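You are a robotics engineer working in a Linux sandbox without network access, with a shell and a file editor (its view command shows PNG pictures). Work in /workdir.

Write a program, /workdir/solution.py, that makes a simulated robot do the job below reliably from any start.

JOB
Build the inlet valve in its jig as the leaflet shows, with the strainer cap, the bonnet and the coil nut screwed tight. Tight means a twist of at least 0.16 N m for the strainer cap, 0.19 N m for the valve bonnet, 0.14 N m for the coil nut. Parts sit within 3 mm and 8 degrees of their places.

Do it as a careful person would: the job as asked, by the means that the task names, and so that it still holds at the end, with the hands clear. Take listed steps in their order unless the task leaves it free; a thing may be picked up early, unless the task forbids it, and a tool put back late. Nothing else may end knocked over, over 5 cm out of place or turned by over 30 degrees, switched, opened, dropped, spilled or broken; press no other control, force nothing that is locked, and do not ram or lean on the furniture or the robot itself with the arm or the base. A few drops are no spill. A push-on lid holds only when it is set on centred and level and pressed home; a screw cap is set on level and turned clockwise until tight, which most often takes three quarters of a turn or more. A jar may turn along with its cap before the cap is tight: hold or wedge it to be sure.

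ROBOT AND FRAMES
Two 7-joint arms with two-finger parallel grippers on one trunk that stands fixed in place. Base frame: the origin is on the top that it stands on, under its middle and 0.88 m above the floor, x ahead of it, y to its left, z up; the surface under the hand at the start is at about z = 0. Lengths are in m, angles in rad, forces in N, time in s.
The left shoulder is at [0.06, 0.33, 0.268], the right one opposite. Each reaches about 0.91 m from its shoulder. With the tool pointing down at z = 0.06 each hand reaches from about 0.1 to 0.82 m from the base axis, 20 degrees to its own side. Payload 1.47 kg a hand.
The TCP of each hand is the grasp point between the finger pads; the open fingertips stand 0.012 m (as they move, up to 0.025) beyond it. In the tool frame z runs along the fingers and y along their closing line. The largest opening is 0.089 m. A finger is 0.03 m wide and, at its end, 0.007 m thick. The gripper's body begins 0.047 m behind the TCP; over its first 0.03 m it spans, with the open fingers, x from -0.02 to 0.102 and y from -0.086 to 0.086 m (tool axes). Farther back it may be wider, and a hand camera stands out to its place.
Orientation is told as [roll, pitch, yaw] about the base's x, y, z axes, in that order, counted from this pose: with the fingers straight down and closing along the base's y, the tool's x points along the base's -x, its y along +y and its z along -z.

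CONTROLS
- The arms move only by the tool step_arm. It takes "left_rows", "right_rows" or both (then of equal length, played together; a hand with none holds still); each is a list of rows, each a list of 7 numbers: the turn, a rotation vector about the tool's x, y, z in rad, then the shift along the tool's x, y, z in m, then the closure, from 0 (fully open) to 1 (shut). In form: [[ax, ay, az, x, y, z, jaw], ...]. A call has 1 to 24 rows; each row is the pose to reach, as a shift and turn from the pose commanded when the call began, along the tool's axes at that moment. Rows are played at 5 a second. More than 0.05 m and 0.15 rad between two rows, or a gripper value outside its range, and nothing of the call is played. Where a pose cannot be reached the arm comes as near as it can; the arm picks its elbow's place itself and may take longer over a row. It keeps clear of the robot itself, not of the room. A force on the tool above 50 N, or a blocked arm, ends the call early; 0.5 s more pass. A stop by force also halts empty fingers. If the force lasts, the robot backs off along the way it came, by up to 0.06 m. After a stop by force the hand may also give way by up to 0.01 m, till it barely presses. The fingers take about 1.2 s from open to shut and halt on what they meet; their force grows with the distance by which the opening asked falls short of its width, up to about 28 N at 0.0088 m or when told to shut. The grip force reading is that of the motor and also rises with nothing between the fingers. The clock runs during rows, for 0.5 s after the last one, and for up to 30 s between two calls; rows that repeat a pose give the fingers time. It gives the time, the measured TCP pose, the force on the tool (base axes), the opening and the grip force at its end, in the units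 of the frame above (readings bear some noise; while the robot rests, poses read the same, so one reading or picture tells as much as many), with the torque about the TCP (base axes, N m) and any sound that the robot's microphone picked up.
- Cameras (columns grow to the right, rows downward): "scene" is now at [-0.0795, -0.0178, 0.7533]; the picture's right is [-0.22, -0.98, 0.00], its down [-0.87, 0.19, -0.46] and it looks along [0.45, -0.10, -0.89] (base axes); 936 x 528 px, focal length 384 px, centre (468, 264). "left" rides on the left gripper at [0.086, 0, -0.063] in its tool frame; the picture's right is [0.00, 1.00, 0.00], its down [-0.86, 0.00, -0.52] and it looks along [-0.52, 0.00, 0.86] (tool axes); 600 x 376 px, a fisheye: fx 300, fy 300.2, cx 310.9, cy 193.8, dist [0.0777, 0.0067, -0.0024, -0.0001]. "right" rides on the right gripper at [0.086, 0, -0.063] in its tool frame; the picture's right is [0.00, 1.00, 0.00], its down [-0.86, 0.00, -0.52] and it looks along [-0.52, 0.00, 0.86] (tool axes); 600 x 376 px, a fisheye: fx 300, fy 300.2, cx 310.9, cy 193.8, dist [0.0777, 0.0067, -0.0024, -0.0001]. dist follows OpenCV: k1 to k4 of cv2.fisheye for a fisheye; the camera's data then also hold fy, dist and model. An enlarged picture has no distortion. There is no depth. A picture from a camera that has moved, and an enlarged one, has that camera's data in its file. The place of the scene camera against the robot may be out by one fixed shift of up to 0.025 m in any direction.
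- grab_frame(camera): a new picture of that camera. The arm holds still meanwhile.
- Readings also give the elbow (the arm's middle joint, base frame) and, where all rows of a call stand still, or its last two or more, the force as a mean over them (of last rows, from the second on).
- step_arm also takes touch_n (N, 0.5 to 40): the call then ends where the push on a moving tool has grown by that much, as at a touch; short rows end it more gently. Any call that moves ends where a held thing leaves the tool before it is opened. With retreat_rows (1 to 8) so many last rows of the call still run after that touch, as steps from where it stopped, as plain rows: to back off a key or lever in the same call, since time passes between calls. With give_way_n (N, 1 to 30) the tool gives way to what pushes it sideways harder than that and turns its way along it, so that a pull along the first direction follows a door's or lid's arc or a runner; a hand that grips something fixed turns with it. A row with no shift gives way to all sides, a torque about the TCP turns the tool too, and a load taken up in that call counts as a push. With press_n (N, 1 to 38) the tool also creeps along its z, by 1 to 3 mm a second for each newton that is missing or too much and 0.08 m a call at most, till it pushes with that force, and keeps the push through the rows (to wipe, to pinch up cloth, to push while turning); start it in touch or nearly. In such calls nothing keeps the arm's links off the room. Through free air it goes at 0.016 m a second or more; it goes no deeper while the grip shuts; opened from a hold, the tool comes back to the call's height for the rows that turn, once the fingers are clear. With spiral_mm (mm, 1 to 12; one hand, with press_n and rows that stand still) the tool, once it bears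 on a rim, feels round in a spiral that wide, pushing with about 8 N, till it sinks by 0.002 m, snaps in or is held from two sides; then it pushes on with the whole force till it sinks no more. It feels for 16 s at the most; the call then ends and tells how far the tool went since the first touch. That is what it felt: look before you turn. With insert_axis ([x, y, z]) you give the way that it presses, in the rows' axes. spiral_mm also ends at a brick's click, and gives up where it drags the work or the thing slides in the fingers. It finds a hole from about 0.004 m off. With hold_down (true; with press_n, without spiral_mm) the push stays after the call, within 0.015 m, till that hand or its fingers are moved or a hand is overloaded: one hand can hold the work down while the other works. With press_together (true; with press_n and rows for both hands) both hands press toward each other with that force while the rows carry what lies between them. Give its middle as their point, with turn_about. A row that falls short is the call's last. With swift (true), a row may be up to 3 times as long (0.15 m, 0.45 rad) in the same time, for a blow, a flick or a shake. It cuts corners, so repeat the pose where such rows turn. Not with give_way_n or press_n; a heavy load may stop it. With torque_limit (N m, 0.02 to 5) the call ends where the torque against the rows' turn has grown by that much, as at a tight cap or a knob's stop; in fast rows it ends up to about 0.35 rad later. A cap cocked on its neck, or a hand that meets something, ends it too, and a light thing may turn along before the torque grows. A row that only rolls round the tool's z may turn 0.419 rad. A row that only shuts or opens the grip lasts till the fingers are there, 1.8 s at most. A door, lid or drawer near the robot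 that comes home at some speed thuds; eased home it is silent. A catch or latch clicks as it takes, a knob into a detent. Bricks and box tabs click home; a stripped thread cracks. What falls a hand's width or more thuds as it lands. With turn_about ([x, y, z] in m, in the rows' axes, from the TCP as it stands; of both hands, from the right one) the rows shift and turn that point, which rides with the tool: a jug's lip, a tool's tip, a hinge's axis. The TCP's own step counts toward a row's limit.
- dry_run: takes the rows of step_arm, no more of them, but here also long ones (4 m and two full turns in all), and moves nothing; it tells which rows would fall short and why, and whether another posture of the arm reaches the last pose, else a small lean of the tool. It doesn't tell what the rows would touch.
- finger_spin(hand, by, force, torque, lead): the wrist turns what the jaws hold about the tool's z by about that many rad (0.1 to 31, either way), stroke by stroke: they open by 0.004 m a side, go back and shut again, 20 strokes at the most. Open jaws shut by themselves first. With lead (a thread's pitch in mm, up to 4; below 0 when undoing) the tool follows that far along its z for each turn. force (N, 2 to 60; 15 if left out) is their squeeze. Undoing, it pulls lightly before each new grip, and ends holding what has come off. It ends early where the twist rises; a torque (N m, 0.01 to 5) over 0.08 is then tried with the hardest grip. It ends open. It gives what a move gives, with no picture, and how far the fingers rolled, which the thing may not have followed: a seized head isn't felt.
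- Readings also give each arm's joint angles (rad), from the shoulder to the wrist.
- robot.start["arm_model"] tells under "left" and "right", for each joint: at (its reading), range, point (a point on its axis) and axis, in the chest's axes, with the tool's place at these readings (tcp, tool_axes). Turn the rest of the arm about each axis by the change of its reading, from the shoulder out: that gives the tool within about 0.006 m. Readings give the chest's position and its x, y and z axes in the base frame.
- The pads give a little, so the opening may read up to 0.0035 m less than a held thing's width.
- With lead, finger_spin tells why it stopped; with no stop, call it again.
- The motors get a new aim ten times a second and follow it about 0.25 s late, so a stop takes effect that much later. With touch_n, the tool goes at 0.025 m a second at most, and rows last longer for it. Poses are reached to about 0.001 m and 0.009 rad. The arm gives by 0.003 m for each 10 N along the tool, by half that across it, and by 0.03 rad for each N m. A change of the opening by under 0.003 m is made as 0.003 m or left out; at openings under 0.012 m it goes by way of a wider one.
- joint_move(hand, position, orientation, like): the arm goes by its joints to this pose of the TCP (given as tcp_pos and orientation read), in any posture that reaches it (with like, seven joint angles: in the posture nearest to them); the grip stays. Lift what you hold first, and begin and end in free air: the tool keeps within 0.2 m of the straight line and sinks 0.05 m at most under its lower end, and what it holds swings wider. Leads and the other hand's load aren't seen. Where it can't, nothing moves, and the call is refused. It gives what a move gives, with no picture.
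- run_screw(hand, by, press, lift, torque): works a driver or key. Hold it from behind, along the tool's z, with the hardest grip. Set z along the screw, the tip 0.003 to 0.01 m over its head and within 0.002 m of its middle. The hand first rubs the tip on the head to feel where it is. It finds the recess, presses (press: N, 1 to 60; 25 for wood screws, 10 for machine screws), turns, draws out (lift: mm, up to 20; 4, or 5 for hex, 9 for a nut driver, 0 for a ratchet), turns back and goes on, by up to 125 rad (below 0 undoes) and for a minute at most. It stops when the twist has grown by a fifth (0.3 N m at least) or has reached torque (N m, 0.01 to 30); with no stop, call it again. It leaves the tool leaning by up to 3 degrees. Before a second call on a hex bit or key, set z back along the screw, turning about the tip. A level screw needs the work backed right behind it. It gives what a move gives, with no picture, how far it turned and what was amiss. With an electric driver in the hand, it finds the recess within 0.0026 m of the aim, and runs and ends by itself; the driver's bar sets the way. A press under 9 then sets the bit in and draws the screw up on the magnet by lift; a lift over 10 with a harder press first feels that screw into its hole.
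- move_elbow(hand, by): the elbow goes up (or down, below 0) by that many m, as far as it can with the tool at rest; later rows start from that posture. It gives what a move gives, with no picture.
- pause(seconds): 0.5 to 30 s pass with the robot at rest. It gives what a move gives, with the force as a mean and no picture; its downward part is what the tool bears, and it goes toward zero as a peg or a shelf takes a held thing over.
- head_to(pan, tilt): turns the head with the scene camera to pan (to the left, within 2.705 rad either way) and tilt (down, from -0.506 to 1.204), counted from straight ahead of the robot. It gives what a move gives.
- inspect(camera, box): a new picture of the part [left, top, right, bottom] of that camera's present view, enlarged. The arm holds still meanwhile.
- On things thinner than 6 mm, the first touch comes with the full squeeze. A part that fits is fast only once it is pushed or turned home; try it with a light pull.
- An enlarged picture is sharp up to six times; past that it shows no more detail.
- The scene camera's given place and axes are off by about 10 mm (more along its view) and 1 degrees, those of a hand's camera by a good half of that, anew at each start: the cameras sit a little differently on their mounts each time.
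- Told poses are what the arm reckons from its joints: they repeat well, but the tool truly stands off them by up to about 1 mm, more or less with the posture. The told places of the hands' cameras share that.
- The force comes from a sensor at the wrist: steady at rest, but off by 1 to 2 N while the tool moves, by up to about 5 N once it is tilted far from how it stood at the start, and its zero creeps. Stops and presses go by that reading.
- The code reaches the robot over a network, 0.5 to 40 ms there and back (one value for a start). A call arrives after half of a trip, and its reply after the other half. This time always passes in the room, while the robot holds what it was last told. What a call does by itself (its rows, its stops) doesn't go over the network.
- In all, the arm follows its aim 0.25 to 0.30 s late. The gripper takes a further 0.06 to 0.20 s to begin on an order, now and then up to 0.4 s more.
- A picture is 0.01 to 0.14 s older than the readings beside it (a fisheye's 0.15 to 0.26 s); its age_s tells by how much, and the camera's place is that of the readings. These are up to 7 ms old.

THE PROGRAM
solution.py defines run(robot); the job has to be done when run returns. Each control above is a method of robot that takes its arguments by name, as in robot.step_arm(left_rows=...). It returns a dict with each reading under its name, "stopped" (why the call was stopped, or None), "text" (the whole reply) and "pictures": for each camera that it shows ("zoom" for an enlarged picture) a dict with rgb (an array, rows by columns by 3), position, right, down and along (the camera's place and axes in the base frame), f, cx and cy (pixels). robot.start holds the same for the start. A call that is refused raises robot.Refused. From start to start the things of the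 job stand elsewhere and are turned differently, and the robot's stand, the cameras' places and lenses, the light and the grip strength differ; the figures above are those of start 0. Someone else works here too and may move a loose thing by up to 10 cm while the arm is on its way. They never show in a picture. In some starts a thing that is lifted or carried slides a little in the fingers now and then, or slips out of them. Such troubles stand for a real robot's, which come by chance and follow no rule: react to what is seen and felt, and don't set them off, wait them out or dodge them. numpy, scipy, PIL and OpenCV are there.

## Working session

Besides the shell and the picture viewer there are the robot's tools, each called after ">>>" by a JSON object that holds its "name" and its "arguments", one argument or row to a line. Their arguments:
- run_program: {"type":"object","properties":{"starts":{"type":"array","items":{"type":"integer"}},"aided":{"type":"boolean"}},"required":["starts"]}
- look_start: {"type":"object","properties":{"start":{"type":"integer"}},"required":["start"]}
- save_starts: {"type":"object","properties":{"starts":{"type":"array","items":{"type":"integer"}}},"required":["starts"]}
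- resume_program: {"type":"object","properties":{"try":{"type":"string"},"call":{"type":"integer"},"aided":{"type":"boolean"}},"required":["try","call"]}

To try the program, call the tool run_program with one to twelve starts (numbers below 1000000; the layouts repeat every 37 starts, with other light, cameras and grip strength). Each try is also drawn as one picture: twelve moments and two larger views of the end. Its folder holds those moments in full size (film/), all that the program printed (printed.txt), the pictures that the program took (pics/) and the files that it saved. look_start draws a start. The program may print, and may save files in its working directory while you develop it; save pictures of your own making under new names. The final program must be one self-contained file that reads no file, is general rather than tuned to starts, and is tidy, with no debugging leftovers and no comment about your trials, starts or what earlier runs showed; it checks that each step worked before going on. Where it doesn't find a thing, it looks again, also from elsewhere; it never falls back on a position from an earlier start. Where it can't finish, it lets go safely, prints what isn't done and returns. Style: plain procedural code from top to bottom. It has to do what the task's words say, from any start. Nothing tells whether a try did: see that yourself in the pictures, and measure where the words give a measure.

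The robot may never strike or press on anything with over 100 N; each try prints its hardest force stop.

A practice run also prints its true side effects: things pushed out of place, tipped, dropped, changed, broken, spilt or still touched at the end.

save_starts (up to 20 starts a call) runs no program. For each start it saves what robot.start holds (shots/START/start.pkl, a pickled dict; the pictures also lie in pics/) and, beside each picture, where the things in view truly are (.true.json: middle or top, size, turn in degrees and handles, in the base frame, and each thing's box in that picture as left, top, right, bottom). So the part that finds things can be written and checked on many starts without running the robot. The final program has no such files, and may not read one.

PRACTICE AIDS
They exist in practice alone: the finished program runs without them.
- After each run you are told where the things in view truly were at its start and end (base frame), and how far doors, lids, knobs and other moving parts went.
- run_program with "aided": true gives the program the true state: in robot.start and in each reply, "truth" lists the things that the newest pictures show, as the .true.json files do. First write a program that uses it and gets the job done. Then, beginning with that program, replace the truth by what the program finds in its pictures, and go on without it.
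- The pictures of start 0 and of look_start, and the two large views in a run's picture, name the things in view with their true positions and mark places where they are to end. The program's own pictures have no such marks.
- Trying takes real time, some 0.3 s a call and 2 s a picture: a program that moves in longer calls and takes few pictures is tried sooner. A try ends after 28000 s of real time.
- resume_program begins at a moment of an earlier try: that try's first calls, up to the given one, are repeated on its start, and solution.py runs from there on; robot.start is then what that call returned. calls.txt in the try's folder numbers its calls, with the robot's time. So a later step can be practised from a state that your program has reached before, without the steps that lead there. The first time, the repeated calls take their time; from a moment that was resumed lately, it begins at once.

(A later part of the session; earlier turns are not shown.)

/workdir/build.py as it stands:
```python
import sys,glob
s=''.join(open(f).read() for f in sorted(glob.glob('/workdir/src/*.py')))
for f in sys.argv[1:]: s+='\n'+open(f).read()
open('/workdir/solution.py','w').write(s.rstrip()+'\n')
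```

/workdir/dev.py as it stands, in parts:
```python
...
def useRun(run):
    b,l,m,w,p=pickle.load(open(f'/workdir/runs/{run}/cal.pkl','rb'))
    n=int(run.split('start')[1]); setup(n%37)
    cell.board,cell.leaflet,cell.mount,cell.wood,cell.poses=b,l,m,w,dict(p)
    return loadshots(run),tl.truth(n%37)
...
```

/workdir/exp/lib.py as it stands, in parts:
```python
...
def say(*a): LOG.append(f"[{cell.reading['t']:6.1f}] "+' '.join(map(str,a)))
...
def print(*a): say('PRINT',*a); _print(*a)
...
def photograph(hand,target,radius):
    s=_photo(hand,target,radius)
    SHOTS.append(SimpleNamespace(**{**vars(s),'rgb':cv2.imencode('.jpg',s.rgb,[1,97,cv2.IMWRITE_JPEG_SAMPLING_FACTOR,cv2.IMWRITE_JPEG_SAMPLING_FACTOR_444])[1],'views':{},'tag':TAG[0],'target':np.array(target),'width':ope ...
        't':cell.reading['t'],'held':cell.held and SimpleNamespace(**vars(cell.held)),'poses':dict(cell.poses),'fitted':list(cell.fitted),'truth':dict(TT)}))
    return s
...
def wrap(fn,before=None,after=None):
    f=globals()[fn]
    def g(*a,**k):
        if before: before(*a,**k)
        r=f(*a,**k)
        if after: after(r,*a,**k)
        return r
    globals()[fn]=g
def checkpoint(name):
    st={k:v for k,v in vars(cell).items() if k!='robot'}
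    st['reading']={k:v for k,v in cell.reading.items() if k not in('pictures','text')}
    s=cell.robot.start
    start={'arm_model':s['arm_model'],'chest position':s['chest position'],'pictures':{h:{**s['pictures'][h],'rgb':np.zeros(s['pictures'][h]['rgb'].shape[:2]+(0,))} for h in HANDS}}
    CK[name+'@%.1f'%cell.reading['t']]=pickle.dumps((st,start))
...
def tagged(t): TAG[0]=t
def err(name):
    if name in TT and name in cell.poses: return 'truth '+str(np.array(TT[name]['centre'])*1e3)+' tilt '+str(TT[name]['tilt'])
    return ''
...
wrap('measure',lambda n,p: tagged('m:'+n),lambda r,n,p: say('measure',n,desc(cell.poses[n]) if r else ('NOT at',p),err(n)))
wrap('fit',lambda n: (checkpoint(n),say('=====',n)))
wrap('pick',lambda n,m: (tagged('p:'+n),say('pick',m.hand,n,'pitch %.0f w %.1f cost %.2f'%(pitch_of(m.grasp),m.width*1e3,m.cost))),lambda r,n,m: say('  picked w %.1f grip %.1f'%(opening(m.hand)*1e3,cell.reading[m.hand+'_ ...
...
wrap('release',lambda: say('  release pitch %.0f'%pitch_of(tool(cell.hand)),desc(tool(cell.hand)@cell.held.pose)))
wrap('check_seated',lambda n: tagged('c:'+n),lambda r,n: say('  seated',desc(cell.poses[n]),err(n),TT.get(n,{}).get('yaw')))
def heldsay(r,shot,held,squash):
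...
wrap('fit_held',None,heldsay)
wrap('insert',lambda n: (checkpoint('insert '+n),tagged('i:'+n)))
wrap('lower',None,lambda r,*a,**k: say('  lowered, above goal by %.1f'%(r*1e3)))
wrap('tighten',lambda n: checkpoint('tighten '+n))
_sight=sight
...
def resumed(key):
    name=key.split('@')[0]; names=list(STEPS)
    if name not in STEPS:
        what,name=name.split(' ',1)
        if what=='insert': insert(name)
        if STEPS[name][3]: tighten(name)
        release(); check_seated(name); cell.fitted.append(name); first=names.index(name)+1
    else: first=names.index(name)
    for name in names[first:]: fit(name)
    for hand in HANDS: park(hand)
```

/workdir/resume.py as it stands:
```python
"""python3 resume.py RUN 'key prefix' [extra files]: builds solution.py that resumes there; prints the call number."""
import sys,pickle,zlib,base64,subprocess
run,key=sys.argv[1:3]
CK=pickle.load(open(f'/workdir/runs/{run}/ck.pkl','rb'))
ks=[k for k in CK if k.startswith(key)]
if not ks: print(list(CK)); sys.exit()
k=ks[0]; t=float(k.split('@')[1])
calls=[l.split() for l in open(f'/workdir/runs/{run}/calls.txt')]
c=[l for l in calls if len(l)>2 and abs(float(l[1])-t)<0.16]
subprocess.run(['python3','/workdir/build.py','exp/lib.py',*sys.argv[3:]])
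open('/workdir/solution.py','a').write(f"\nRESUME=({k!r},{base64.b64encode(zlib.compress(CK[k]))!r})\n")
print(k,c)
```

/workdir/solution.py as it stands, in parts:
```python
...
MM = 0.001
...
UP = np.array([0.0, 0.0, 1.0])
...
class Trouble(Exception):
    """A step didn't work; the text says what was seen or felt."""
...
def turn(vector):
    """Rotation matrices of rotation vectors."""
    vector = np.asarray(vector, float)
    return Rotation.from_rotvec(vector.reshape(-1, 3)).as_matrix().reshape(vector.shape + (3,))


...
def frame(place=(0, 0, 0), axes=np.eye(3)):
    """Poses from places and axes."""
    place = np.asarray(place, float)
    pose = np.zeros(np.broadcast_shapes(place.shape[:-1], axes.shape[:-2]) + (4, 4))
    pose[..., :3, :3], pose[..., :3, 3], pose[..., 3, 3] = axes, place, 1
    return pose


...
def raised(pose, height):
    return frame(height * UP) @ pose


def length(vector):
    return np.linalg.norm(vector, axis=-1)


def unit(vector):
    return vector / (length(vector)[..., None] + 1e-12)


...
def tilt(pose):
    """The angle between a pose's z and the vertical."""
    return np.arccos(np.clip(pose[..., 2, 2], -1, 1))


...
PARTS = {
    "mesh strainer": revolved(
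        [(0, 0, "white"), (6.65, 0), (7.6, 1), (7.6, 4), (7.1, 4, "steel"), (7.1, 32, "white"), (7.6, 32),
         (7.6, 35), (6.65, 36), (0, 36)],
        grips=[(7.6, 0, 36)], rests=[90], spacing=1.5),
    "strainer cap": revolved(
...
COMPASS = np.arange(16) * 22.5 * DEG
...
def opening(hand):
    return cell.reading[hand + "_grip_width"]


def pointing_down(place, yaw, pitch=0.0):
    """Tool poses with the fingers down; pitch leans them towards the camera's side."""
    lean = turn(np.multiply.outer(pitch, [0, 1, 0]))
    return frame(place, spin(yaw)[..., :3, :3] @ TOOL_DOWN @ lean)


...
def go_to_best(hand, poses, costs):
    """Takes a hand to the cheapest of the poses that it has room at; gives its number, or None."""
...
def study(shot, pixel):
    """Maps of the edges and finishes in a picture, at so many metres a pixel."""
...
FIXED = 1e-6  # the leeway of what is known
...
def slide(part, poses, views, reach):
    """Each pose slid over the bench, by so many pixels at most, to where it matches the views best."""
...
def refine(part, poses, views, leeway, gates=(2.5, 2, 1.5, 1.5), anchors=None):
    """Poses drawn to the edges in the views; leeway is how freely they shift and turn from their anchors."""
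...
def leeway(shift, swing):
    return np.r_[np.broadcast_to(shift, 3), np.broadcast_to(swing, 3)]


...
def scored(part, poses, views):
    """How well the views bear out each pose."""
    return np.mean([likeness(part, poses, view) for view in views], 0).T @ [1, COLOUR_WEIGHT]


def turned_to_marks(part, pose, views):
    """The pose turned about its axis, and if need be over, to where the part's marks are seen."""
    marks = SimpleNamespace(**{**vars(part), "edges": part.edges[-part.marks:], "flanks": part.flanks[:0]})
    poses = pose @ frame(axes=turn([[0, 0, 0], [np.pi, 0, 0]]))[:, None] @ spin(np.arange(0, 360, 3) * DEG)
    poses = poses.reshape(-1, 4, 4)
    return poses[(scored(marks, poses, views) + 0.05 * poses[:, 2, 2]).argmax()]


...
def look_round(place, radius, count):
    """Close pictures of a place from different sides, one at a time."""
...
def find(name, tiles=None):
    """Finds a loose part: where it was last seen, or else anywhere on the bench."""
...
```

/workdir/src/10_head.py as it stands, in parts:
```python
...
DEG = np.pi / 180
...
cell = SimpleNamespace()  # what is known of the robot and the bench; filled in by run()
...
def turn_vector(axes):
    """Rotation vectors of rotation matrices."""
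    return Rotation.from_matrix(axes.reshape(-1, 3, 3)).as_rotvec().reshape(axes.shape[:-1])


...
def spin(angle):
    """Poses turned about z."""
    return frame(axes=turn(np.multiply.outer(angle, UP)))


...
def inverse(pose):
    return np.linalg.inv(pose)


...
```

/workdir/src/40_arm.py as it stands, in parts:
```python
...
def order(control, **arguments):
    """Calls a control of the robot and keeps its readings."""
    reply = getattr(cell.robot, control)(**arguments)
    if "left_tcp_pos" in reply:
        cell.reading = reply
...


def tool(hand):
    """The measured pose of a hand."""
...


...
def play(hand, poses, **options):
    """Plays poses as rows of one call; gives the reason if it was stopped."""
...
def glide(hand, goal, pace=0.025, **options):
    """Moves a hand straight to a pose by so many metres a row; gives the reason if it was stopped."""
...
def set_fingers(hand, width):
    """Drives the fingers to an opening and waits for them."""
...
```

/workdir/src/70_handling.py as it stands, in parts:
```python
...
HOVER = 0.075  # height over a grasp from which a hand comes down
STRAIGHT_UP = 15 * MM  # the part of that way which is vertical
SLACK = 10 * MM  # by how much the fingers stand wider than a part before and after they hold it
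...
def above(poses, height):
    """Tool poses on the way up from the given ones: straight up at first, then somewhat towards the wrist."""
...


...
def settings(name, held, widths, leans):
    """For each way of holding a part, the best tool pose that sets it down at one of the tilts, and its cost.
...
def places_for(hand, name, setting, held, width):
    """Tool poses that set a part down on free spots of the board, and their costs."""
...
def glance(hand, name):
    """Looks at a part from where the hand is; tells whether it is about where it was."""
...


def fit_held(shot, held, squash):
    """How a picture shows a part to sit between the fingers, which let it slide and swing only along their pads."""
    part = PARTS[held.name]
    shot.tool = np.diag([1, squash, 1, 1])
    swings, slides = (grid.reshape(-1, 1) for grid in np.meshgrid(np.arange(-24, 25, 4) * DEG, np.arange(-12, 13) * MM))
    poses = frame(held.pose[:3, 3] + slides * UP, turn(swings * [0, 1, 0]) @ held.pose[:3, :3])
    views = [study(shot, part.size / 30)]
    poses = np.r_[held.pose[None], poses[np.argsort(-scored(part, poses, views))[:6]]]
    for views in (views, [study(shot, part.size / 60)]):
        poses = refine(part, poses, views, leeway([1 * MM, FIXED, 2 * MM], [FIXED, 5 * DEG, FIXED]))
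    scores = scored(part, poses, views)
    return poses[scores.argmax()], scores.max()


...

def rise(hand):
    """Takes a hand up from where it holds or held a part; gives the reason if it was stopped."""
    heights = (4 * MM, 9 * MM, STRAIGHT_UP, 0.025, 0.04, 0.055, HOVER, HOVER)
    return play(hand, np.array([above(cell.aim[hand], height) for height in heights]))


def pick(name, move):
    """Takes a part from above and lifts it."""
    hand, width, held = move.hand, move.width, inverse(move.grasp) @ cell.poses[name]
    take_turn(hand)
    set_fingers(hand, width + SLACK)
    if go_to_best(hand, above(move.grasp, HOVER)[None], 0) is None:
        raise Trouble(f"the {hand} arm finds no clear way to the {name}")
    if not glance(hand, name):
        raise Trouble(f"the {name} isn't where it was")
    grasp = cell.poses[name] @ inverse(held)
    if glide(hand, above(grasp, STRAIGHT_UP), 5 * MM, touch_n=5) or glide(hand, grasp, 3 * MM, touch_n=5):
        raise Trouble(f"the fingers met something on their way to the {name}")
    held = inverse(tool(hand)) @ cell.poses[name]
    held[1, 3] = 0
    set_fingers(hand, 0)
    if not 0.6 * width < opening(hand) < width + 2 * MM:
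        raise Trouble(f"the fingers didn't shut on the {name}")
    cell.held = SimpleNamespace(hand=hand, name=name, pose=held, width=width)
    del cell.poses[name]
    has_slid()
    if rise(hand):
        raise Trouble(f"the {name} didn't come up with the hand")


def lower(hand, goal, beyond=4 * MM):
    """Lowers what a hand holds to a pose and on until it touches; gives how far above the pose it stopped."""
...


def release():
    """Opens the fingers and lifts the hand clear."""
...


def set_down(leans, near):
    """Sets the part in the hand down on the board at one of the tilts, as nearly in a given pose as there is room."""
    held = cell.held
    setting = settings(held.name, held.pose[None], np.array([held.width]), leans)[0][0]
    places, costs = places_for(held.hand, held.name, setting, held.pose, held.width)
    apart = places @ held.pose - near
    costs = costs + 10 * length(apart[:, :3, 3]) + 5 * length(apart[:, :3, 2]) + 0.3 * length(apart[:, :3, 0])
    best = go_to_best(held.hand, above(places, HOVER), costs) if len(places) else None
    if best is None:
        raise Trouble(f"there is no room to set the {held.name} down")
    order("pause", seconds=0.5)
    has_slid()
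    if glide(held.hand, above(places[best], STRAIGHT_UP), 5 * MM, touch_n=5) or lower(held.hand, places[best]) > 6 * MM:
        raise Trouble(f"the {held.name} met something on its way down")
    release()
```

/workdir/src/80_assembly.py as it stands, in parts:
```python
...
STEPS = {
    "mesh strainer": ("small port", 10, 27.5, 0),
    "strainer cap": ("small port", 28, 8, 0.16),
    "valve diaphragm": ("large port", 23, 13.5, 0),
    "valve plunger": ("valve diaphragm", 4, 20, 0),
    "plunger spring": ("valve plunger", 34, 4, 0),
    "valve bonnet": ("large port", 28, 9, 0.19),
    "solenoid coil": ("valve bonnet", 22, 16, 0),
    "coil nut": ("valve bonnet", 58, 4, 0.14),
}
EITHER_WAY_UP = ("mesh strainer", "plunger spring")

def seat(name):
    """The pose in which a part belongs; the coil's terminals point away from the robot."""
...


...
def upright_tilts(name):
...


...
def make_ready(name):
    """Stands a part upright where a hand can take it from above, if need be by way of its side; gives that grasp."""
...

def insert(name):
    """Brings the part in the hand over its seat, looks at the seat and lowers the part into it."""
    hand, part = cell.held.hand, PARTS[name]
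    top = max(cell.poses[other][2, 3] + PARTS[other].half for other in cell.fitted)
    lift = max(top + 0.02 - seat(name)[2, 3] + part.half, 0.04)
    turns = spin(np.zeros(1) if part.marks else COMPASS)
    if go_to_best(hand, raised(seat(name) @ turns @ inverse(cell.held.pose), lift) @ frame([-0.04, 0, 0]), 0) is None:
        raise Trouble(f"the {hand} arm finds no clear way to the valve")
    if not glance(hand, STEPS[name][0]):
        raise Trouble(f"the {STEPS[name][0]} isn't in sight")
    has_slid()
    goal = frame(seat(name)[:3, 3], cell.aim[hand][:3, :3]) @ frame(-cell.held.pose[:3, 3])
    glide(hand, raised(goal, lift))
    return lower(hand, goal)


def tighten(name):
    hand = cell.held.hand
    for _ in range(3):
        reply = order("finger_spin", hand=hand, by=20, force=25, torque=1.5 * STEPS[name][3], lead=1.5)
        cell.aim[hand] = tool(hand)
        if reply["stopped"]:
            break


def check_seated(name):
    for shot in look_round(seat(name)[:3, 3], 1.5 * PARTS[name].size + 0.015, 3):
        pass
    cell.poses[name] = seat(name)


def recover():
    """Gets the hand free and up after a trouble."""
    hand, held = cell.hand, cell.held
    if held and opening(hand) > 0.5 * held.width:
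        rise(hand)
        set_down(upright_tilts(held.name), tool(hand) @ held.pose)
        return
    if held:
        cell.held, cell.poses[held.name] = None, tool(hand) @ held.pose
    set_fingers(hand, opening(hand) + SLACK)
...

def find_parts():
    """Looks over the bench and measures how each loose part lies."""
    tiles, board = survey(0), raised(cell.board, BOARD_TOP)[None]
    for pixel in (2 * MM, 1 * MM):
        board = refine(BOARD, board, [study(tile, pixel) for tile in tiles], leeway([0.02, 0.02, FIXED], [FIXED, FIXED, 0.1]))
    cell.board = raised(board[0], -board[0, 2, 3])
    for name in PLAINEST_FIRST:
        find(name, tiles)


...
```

View /workdir/pics/a.png

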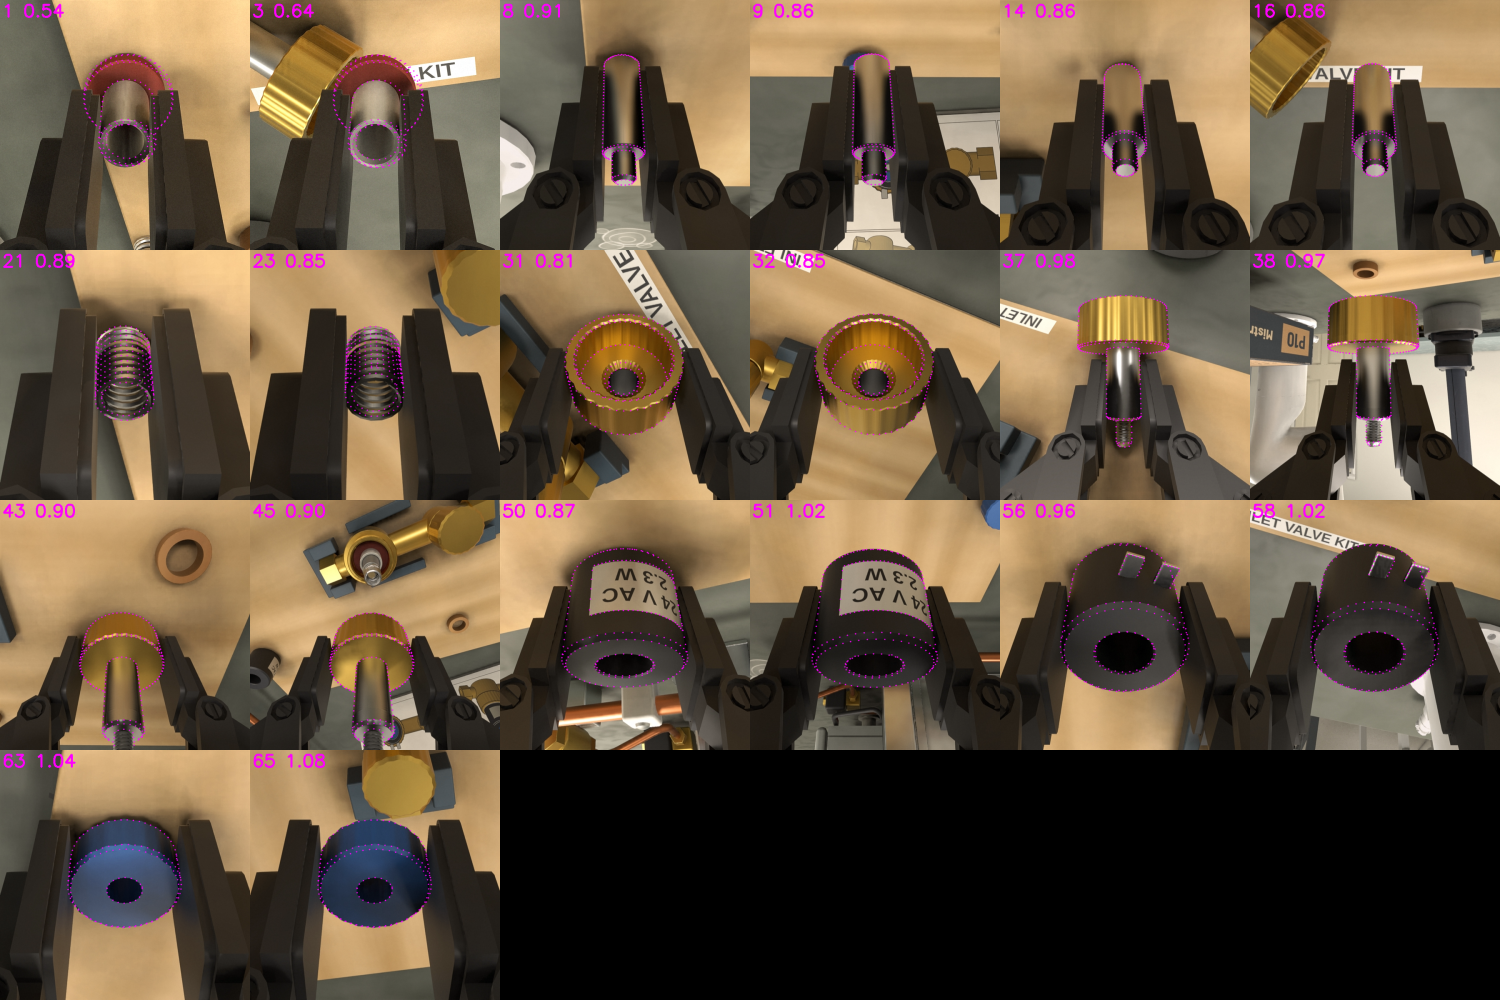

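```bash
cd /workdir; cat > exp/x1.py <<'E'
def resumed(key):
    h=cell.held.hand; start=tool(h)
    def st(tag):
        order('grab_frame',camera=h); order('grab_frame',camera='scene')
        say(tag,[(n[-4:],TT[n]['yaw'],TT[n]['centre'][2]) for n in('coil nut','solenoid coil','valve bonnet','inlet valve body')])
    st('start')
    for by in (15,15,4,2,2,2,2):
        r=order("finger_spin", hand=h, by=by, force=25, torque=0.18, lead=1.5); st('spin')
        if r['stopped']: break
    cell.aim[h]=tool(h)
    def twist(limit,angle):
        set_fingers(h,0.04); cell.aim[h]=tool(h); set_fingers(h,0); a=cell.aim[h]; z=order('pause',seconds=0.5)[h+'_wrist_torque'][2]
        out=[]
        for k in range(1,angle):
            play(h,np.array([a@spin(k*0.035)]*2)); r=cell.reading; out.append((round(turn_vector((inverse(a)@tool(h))[:3,:3])[2]/DEG,1),round(r[h+'_wrist_torque'][2]-z,3)))
            if abs(out[-1][1])>limit: break
        say(out); set_fingers(h,0.04); st('twist'); glide(h,a)
    twist(0.25,14)
    for tq in (0.21,0.28,0.35,0.5,0.8):
        r=order("finger_spin", hand=h, by=2, force=25, torque=tq, lead=1.5); st('spin'); say([l for l in r['text'].split('\n') if 'sound' in l or 'hear' in l])
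E
python3 resume.py 022_start42 'tighten coil nut' exp/x1.py
```

```text
tighten coil nut@981.1 [['483', '981.1', 's', 'step_arm']]
```

>>> {"name": "resume_program", "arguments": {
  "try": "022_start42",
  "call": 483,
  "aided": true
}}

```text
start 42: the program ran to its end; ended at 1284 s after 48 calls; force stops 0; side effects: none; picture: runs/023_start42/film.png
truly, at the start (base frame, m): mesh strainer middle [0.318, -0.2, 0.03], turned 105.0 degrees; valve diaphragm middle [0.426, -0.164, 0.022], turned 32.0 degrees; valve plunger middle [0.173, -0.233, 0.033], turned 14.0 degrees; plunger spring middle [0.433, -0.084, 0.02], turned -136.0 degrees; solenoid coil middle [0.344, -0.344, 0.03], turned 139.0 degrees; strainer cap middle [0.308, 0.01, 0.024], turned 126.0 degrees; valve bonnet middle [0.209, -0.087, 0.029], turned 62.0 degrees; coil nut middle [0.42, -0.244, 0.019], turned 20.0 degrees; humidity dial middle [0.315, -0.485, 0.348], turned to 0.0 degrees (shut 0.0, open 270.0); power switch middle [0.314, -0.445, 0.246], turned to 0.0 degrees (shut 0.0, open 70.0); blower switch middle [0.314, -0.525, 0.246], turned to 0.0 degrees (shut 0.0, open 70.0); valve leaflet middle [0.593, -0.06, 0.133], turned -84.0 degrees; water valve lever middle [0.206, -0.475, 0.065], turned to 0.0 degrees (shut 0.0, open 90.0); inlet valve body middle [0.265, -0.119, 0.03], turned -90.0 degrees; valve kit board middle [0.3, -0.12, 0.015], turned -90.0 degrees; humidifier door middle [0.268, -0.789, 0.297], turned to 0.1 degrees (shut 0.0, open 112.0)
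truly, at the end (base frame, m): solenoid coil middle [0.269, -0.148, 0.08], turned -95.0 degrees; strainer cap middle [0.265, -0.08, 0.055], turned -179.0 degrees; valve bonnet middle [0.265, -0.148, 0.076], turned -60.0 degrees; coil nut middle [0.265, -0.148, 0.106], turned -123.0 degrees; inlet valve body middle [0.265, -0.119, 0.03], turned -90.0 degrees; valve kit board middle [0.3, -0.12, 0.015], turned -90.0 degrees; humidity dial middle [0.315, -0.485, 0.348], turned to 0.0 degrees (shut 0.0, open 270.0); power switch middle [0.314, -0.445, 0.246], turned to 0.0 degrees (shut 0.0, open 70.0); valve leaflet middle [0.593, -0.06, 0.133], turned -84.0 degrees; water valve lever middle [0.206, -0.475, 0.065], turned to 0.0 degrees (shut 0.0, open 90.0); blower switch middle [0.314, -0.525, 0.246], turned to 0.0 degrees (shut 0.0, open 70.0)
truly, parts that move: humidity dial turns from 0 (shut) to 270 (open) degrees: 0 at the start, 0 to 0 on the way, 0 at the end; power switch turns from 0 (shut) to 70 (open) degrees: 0 at the start, 0 to 0 on the way, 0 at the end; blower switch turns from 0 (shut) to 70 (open) degrees: 0 at the start, 0 to 0 on the way, 0 at the end; water valve lever turns from 0 (shut) to 90 (open) degrees: 0 at the start, 0 to 0 on the way, 0 at the end; humidifier door turns from 0 (shut) to 112 (open) degrees: 0.1 at the start, 0.1 to 0.1 on the way, 0.1 at the end; carton flap turns from 0 (shut) to 170 (open) degrees: -0 at the start, -0 to -0 on the way, -0 at the end
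real 436 robot 1284.1
```

```bash
cd /workdir; cut -c1-330 runs/023_start42/log.txt | sed -E 's/ T \[[^]]*\]//; s/np.float64//g' | grep -v grab_frame
```

```text
[ 981.1] start [(' nut', -2.0, 0.116), ('coil', -89.0, 0.08), ('nnet', -54.0, 0.076), ('body', -90.0, 0.03)]
[1043.4]     finger_spin {'by': 15, 'force': 25, 'torque': 0.18, 'lead': 1.5} -> None {'fingers rolled': 14.992, 'strokes': 7} xyz [ 264.3 -147.5  136. ] F [0.1, 0.3, 0.3] w 41.9
[1043.4] spin [(' nut', -128.0, 0.111), ('coil', -89.0, 0.08), ('nnet', -54.0, 0.076), ('body', -90.0, 0.03)]
[1098.6]     finger_spin {'by': 15, 'force': 25, 'torque': 0.18, 'lead': 1.5} -> None {'fingers rolled': 14.992, 'strokes': 6} xyz [ 264.6 -147.8  132.7] F [-0.2, 0.4, 0.5] w 39.2
[1098.6] spin [(' nut', 92.0, 0.108), ('coil', -89.0, 0.08), ('nnet', -54.0, 0.076), ('body', -90.0, 0.03)]
[1117.1]     finger_spin {'by': 4, 'force': 25, 'torque': 0.18, 'lead': 1.5} -> None {'fingers rolled': 3.997, 'strokes': 2} xyz [ 264.1 -147.3  131.5] F [0.2, 0.2, 0.2] w 39.2
[1117.1] spin [(' nut', -136.0, 0.107), ('coil', -89.0, 0.08), ('nnet', -54.0, 0.076), ('body', -90.0, 0.03)]
[1139.3]     finger_spin {'by': 2, 'force': 25, 'torque': 0.18, 'lead': 1.5} -> None {'fingers rolled': 2.007, 'strokes': 2} xyz [ 264.5 -148.1  131.4] F [0.0, 0.2, 0.5] w 39.6
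[1139.3] spin [(' nut', 109.0, 0.107), ('coil', -89.0, 0.08), ('nnet', -54.0, 0.076), ('body', -90.0, 0.03)]
[1161.5]     finger_spin {'by': 2, 'force': 25, 'torque': 0.18, 'lead': 1.5} -> None {'fingers rolled': 2.007, 'strokes': 2} xyz [ 264.6 -148.1  131.7] F [0.0, 0.3, 0.5] w 41.6
[1161.5] spin [(' nut', -5.0, 0.106), ('coil', -89.0, 0.08), ('nnet', -54.0, 0.076), ('body', -90.0, 0.03)]
[1191.4]     finger_spin {'by': 2, 'force': 25, 'torque': 0.18, 'lead': 1.5} -> the twist at the wrist rose to the torque asked for {'fingers rolled': 1.361, 'strokes': 3} xyz [ 264.  -147.6  131.2] F [0.1, 0.0, 0.4] w 41.9
[1191.4] spin [(' nut', -110.0, 0.106), ('coil', -89.0, 0.08), ('nnet', -54.0, 0.076), ('body', -90.0, 0.03)]
[1201.0] [((1.4), 0.16), ((3.3), 0.18), ((5.3), 0.16), ((7.5), 0.19), ((9.3), 0.21), ((11.3), 0.29)]
[1202.5] twist [(' nut', -120.0, 0.106), ('coil', -91.0, 0.08), ('nnet', -56.0, 0.076), ('body', -90.0, 0.03)]
[1216.6]     finger_spin {'by': 2, 'force': 25, 'torque': 0.21, 'lead': 1.5} -> the twist at the wrist rose to the torque asked for {'fingers rolled': 0.175, 'strokes': 2} xyz [ 263.4 -146.6  131. ] F [0.2, -0.1, 0.5] w 41.2
[1216.6] spin [(' nut', -122.0, 0.106), ('coil', -94.0, 0.08), ('nnet', -59.0, 0.076), ('body', -90.0, 0.03)]
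[1216.6] []
[1237.6]     finger_spin {'by': 2, 'force': 25, 'torque': 0.28, 'lead': 1.5} -> the twist at the wrist rose to the torque asked for {'fingers rolled': 0.017, 'strokes': 2} xyz [ 264.2 -147.5  130.8] F [0.2, 0.1, 0.5] w 39.2
[1237.6] spin [(' nut', -123.0, 0.106), ('coil', -95.0, 0.08), ('nnet', -60.0, 0.076), ('body', -90.0, 0.03)]
[1237.6] []
[1250.2]     finger_spin {'by': 2, 'force': 25, 'torque': 0.35, 'lead': 1.5} -> the twist at the wrist rose to the torque asked for {'fingers rolled': 0.017, 'strokes': 2} xyz [ 265.1 -147.4  131. ] F [0.2, 0.1, 0.2] w 41.6
[1250.2] spin [(' nut', -123.0, 0.106), ('coil', -95.0, 0.08), ('nnet', -60.0, 0.076), ('body', -90.0, 0.03)]
[1250.2] []
[1267.7]     finger_spin {'by': 2, 'force': 25, 'torque': 0.5, 'lead': 1.5} -> the twist at the wrist rose to the torque asked for {'fingers rolled': 1.239, 'strokes': 2} xyz [ 265.6 -148.   131.3] F [0.0, 0.1, 0.5] w 41.6
[1267.7] spin [(' nut', -123.0, 0.106), ('coil', -95.0, 0.08), ('nnet', -60.0, 0.076), ('body', -90.0, 0.03)]
[1267.7] []
[1284.1]     finger_spin {'by': 2, 'force': 25, 'torque': 0.8, 'lead': 1.5} -> None {'fingers rolled': 2.007, 'strokes': 2} xyz [ 264.5 -148.5  131.4] F [-0.1, 0.1, 0.5] w 40.3
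[1284.1] spin [(' nut', -123.0, 0.106), ('coil', -95.0, 0.08), ('nnet', -60.0, 0.076), ('body', -90.0, 0.03)]
[1284.1] []
```

```bash
cd /workdir
python3 - <<'E'
p='src/70_handling.py'; s=open(p).read()
a=s.index("def fit_held"); b=s.index("def rise")
s=s[:a]+'''def fit_held(shot, held):
    """The poses between the fingers that suit a picture best, if the part has stayed and if it has moved; and scores.

    The pads let a part slide and swing only along them; one picture tells little about the distance from the camera.
    """
    part, place, axes = PARTS[held.name], held.pose[:3, 3], held.pose[:3, :3]
    stayed = frame(place + np.outer(np.arange(-3, 4) * MM, unit(place - cell.mount[held.hand][:3, 3])), axes)
    swings, slides = (grid.reshape(-1, 1) for grid in np.meshgrid(np.arange(-32, 33, 4) * DEG, np.arange(-14, 15) * MM))
    moved = frame(place + slides * UP, turn(swings * [0, 1, 0]) @ axes)
    middling, fine = [study(shot, part.size / 30)], [study(shot, part.size / 60)]
    moved = moved[np.argsort(-scored(part, moved, middling))[:8]]
    for views in (middling, fine):
        stayed = refine(part, stayed, views, leeway([0.1 * MM, FIXED, 0.1 * MM], [FIXED, 0.2 * DEG, FIXED]), (1.5,))
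        moved = refine(part, moved, views, leeway([1 * MM, FIXED, 2 * MM], [FIXED, 5 * DEG, FIXED]))
    scores = [scored(part, poses, fine) for poses in (stayed, moved)]
    return stayed[scores[0].argmax()], moved[scores[1].argmax()], scores[0].max(), scores[1].max()


def has_slid():
    """Looks at the part in the hand; tells whether it has moved there, and then takes note of how it sits."""
    held = cell.held
    if not holding():
        raise Trouble(f"the {held.name} has slipped out of the fingers")
    shot = photograph(held.hand, (tool(held.hand) @ held.pose)[:3, 3], PARTS[held.name].size + 0.015)
    shot.tool = np.diag([1, min((opening(held.hand) + 0.5 * MM) / held.width, 1), 1, 1])  # a soft part is squashed
    stayed, moved, stayed_score, moved_score = fit_held(shot, held)
    if moved_score < stayed_score + 0.12:
        return False
    held.pose = frame(held.pose[:3, 3] + moved[:3, 3] - stayed[:3, 3], moved[:3, :3])
    return True


def holding():
    return cell.held is not None and opening(cell.held.hand) > 0.5 * cell.held.width


'''+s[b:]
s=s.replace('''    del cell.poses[name]
    has_slid()
    if rise(hand):
        raise Trouble(f"the {name} didn't come up with the hand")
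''','''    del cell.poses[name]
    if rise(hand):
        raise Trouble(f"the {name} didn't come up with the hand")
''')
a=s.index("def set_down")
s=s[:a]+'''def set_down(leans, near):
    """Sets the part in the hand down on the board at one of the tilts, as nearly in a given pose as there is room."""
    held, taken = cell.held, []
    for _ in range(6):
        setting, cost = settings(held.name, held.pose[None], np.array([held.width]), leans)
        if cost[0] == np.inf:
            setting = settings(held.name, held.pose[None], np.array([held.width]), np.arange(0, 181, 10) * DEG)[0]
        places, costs = places_for(held.hand, held.name, setting[0], held.pose, held.width)
        rests = places @ held.pose
        costs = costs + length((rests - near)[:, :3].swapaxes(1, 2)) @ [0.3, 0, 5, 10]
        costs = costs + sum(100 * (length(rests[:, :3, 3] - spot) < 0.06) for spot in taken)
        best = go_to_best(held.hand, above(places, HOVER), costs) if len(places) else None
        if best is None:
            break
        order("pause", seconds=0.5)
        if has_slid():
            continue
        if glide(held.hand, above(places[best], STRAIGHT_UP), 5 * MM, touch_n=5) or lower(held.hand, places[best]) > 8 * MM:
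            taken.append(rests[best, :3, 3])
            rise(held.hand)
            continue
        release()
        return
    raise Trouble(f"there is no room to set the {held.name} down")
'''
open(p,'w').write(s)

p='src/80_assembly.py'; s=open(p).read()
s=s.replace('"valve diaphragm": ("large port", 23,','"valve diaphragm": ("large port", 24,').replace('"valve bonnet": ("large port", 28,','"valve bonnet": ("large port", 28.5,').replace('("valve bonnet", 58, 4,','("valve bonnet", 58.5, 4,')
s=s.replace('''EITHER_WAY_UP = ''','''LEAD = 1.5  # of the threads, in mm
THREAD = 9 * MM  # a part that is to be screwed on comes to rest at most so far above its seat
EITHER_WAY_UP = ''')
a=s.index("def insert"); b=s.index("def find_parts")
s=s[:a]+'''def insert(name):
    """Brings the part in the hand beside its seat, looks at the seat and lowers the part into it, or onto its thread."""
    hand, part, (base, _, _, twist) = cell.held.hand, PARTS[name], STEPS[name]
    top = max(cell.poses[other][2, 3] + PARTS[other].half for other in cell.fitted)
    lift = max(top + 0.02 - seat(name)[2, 3] + part.half, 0.04)
    turns = spin(np.zeros(1) if part.marks else COMPASS)
    if go_to_best(hand, raised(seat(name) @ turns @ inverse(cell.held.pose), lift) @ frame([-0.04, 0, 0]), 0) is None:
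        raise Trouble(f"the {hand} arm finds no clear way to the valve")
    if not glance(hand, base):
        raise Trouble(f"the {base} isn't in sight")
    goal = frame(seat(name)[:3, 3], cell.aim[hand][:3, :3]) @ frame(-cell.held.pose[:3, 3])
    if glide(hand, raised(goal, lift)) or has_slid():
        raise Trouble(f"the {name} has moved in the fingers")
    allowed = 2 * MM + THREAD * (twist > 0)
    if lower(hand, goal) > allowed and holding():
        play(hand, np.array([cell.aim[hand]] * 3), press_n=8, spiral_mm=3)
    if tool(hand)[2, 3] - goal[2, 3] > allowed or not holding():
        raise Trouble(f"the {name} doesn't go down into its seat")


def screw_on(name):
    """Turns the part in the hand clockwise till it takes twice the twist asked for; it is let go."""
    held, rolled = cell.held, 0
    hand, start = held.hand, tool(held.hand)[2, 3]
    cell.held, cell.poses[name] = None, tool(hand) @ held.pose
    while rolled < 60:
        reply = order("finger_spin", hand=hand, by=15, force=25, torque=2 * STEPS[name][3], lead=LEAD)
        cell.aim[hand], cell.closure[hand] = tool(hand), 1 - opening(hand) / 0.089
        rolled += reply["fingers rolled"]
        if reply["stopped"]:
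            break
        place = np.r_[seat(name)[:2, 3], max(start - rolled * LEAD * MM / (2 * np.pi), start - 5 * MM)]
        glide(hand, pointing_down(place, np.arctan2(-cell.aim[hand][1, 0], -cell.aim[hand][0, 0])))
    rise(hand)
    if "rose to the torque" not in (reply["stopped"] or ""):
        raise Trouble(f"the {name} doesn't come tight")


def fit_seated(name, shots):
    """The pose near its seat in which pictures show a part, and its score."""
    part = PARTS[name]
    for shot in shots:
        shot.screens = [(PARTS[other], cell.poses[other]) for other in cell.fitted]
    poses = np.array([raised(seat(name), height * MM) for height in range(0, 13, 2)])
    for pixel in (part.size / 30, part.size / 60):
        views = [study(shot, pixel) for shot in shots]
        poses = np.concatenate([slide(part, pose[None], views, 4)[0] for pose in poses])
    poses = refine(part, poses, views, leeway(1 * MM, [1 * DEG, 1 * DEG, 3 * DEG]))
    pose = poses[scored(part, poses, views).argmax()]
    pose = turned_to_marks(part, pose, views) if part.marks else pose
    poses = refine(part, pose[None], views, leeway(1 * MM, [1 * DEG, 1 * DEG, 3 * DEG]))
    return poses[0], scored(part, poses, views)[0]


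def is_seated(name):
    """Looks at a part's seat from several sides; tells whether the part sits in it."""
    cell.poses[name] = seat(name)
    pose, score = fit_seated(name, list(look_round(seat(name)[:3, 3], 1.5 * PARTS[name].size + 0.015, 3)))
    return True


def recover():
    """Gets the hand free and up after a trouble."""
    hand, held = cell.hand, cell.held
    if holding():
        if (tool(hand) @ held.pose)[2, 3] < 0.13:
            rise(hand)
        has_slid()
        set_down(upright_tilts(held.name), tool(hand) @ held.pose)
        return
    if held:
        cell.held, cell.poses[held.name] = None, tool(hand) @ held.pose
    set_fingers(hand, opening(hand) + SLACK)
    if tool(hand)[2, 3] < 0.11:
        rise(hand)


def fit(name):
    """Does one step of the leaflet."""
    for attempt in range(6):
        try:
            if attempt:
                recover()
            if attempt or tilt(cell.poses[name]) > 4 * DEG:
                find(name)
            pick(name, make_ready(name))
            insert(name)
            if STEPS[name][3]:
                screw_on(name)
            else:
                release()
            if not is_seated(name):
                raise Trouble(f"the {name} doesn't sit right")
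            cell.fitted.append(name)
            return
        except Trouble as trouble:
            print(f"{name}: {trouble}")
    raise Trouble(f"the {name} doesn't go in")


'''+s[b:]
open(p,'w').write(s)

p='exp/lib.py'; s=open(p).read()
a=s.index("wrap('check_seated'"); b=s.index("wrap('insert'")
s=s[:a]+'''wrap('is_seated',lambda n: tagged('c:'+n))
def seatsay(r,n,shots):
    d=inverse(seat(n))@r[0]
    say('  seated? d',(r[0][:3,3]-seat(n)[:3,3]).round(4)*1e3,'tilt %.1f yaw %.1f score %.2f'%(tilt(d)/DEG,np.arctan2(d[1,0],d[0,0])/DEG,r[1]),err(n),TT.get(n,{}).get('yaw'))
wrap('fit_seated',None,seatsay)
def heldsay(r,shot,held):
    d=r[1][:3,3]-r[0][:3,3]; a=turn_vector(r[1][:3,:3]@held.pose[:3,:3].T)[1]/DEG
    say('  in hand dx %.1f dz %.1f swing %.1f score %.2f %.2f'%(d[0]*1e3,d[2]*1e3,a,r[2],r[3]),'SLID' if r[3]>r[2]+0.12 else '')
wrap('fit_held',None,heldsay)
'''+s[b:]
s=s.replace("wrap('tighten',lambda n: checkpoint('tighten '+n))","wrap('screw_on',lambda n: checkpoint('screw '+n))\nwrap('recover',lambda: checkpoint('recover '+CUR[0]))\nCUR=['']")
s=s.replace("wrap('fit',lambda n: (checkpoint(n),","wrap('fit',lambda n: (CUR.__setitem__(0,n),checkpoint(n),")
s=s.replace('''        if what=='insert': insert(name)
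        if STEPS[name][3]: tighten(name)
        release(); check_seated(name); cell.fitted.append(name); first=names.index(name)+1
''','''        first=names.index(name); CUR[0]=name
        if what=='recover': recover(); find(name)
        else:
            if what=='insert': insert(name)
            screw_on(name) if STEPS[name][3] else release()
            is_seated(name); cell.fitted.append(name); first+=1
''')
open(p,'w').write(s)
E
cat > t15.py <<'E'
from dev import *
import sys
for run in sys.argv[1].split(','):
    S,T=useRun(run)
    for name in STEPS:
        sh=[s for s in S if s.tag=='c:'+name][:3]
        if not sh: continue
        cell.poses=dict(sh[0].poses); cell.fitted=sh[0].fitted; t=time.time()
        P,sc=fit_seated(name,sh); d=inverse(seat(name))@P
        print(run,name,(P[:3,3]-seat(name)[:3,3]).round(4)*1e3,'tilt %.1f yaw %.1f score %.2f'%(tilt(d)/DEG,np.arctan2(d[1,0],d[0,0])/DEG,sc),round(time.time()-t,1))
    for s in S:
        if s.held and length((s.tool@s.held.pose)[:3,3]-s.target)<1e-4:
            s.tool=np.diag([1,min((s.width+0.5*MM)/s.held.width,1),1,1]); r=fit_held(s,s.held); d=r[1][:3,3]-r[0][:3,3]
            print(s.held.name[-6:],'%.2f %.2f'%r[2:],end='; ')
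E
OMP_NUM_THREADS=1 python3 t15.py 022_start42
```

```text
022_start42 valve diaphragm [0.1 0.6 0.3] tilt 0.2 yaw -0.0 score 0.97 0.4
022_start42 valve plunger [0.4 0.2 1.5] tilt 0.2 yaw 0.0 score 0.88 0.4
022_start42 plunger spring [ 0.4 -0.4  0.3] tilt 0.8 yaw 0.0 score 0.88 0.5
022_start42 valve bonnet [0.3 0.5 0.1] tilt 0.6 yaw 0.0 score 0.92 0.7
022_start42 solenoid coil [-0.1  0.   0.9] tilt 0.4 yaw -0.4 score 0.98 2.3
022_start42 coil nut [0.6 0.2 0.8] tilt 0.2 yaw -0.0 score 1.00 0.5
phragm 0.56 0.56; phragm 0.62 0.61; lunger 0.83 0.91; lunger 0.81 0.86; lunger 0.85 0.86; lunger 0.85 0.86; spring 0.82 0.93; spring 0.78 0.86; bonnet 0.81 0.82; bonnet 0.86 0.85; bonnet 0.98 0.98; bonnet 0.96 0.97; bonnet 0.88 0.90; bonnet 0.89 0.90; d coil 0.85 0.88; d coil 1.01 1.01; d coil 0.98 0.98; d coil 1.02 1.03; il nut 1.01 1.04; il nut 1.07 1.08; 
```

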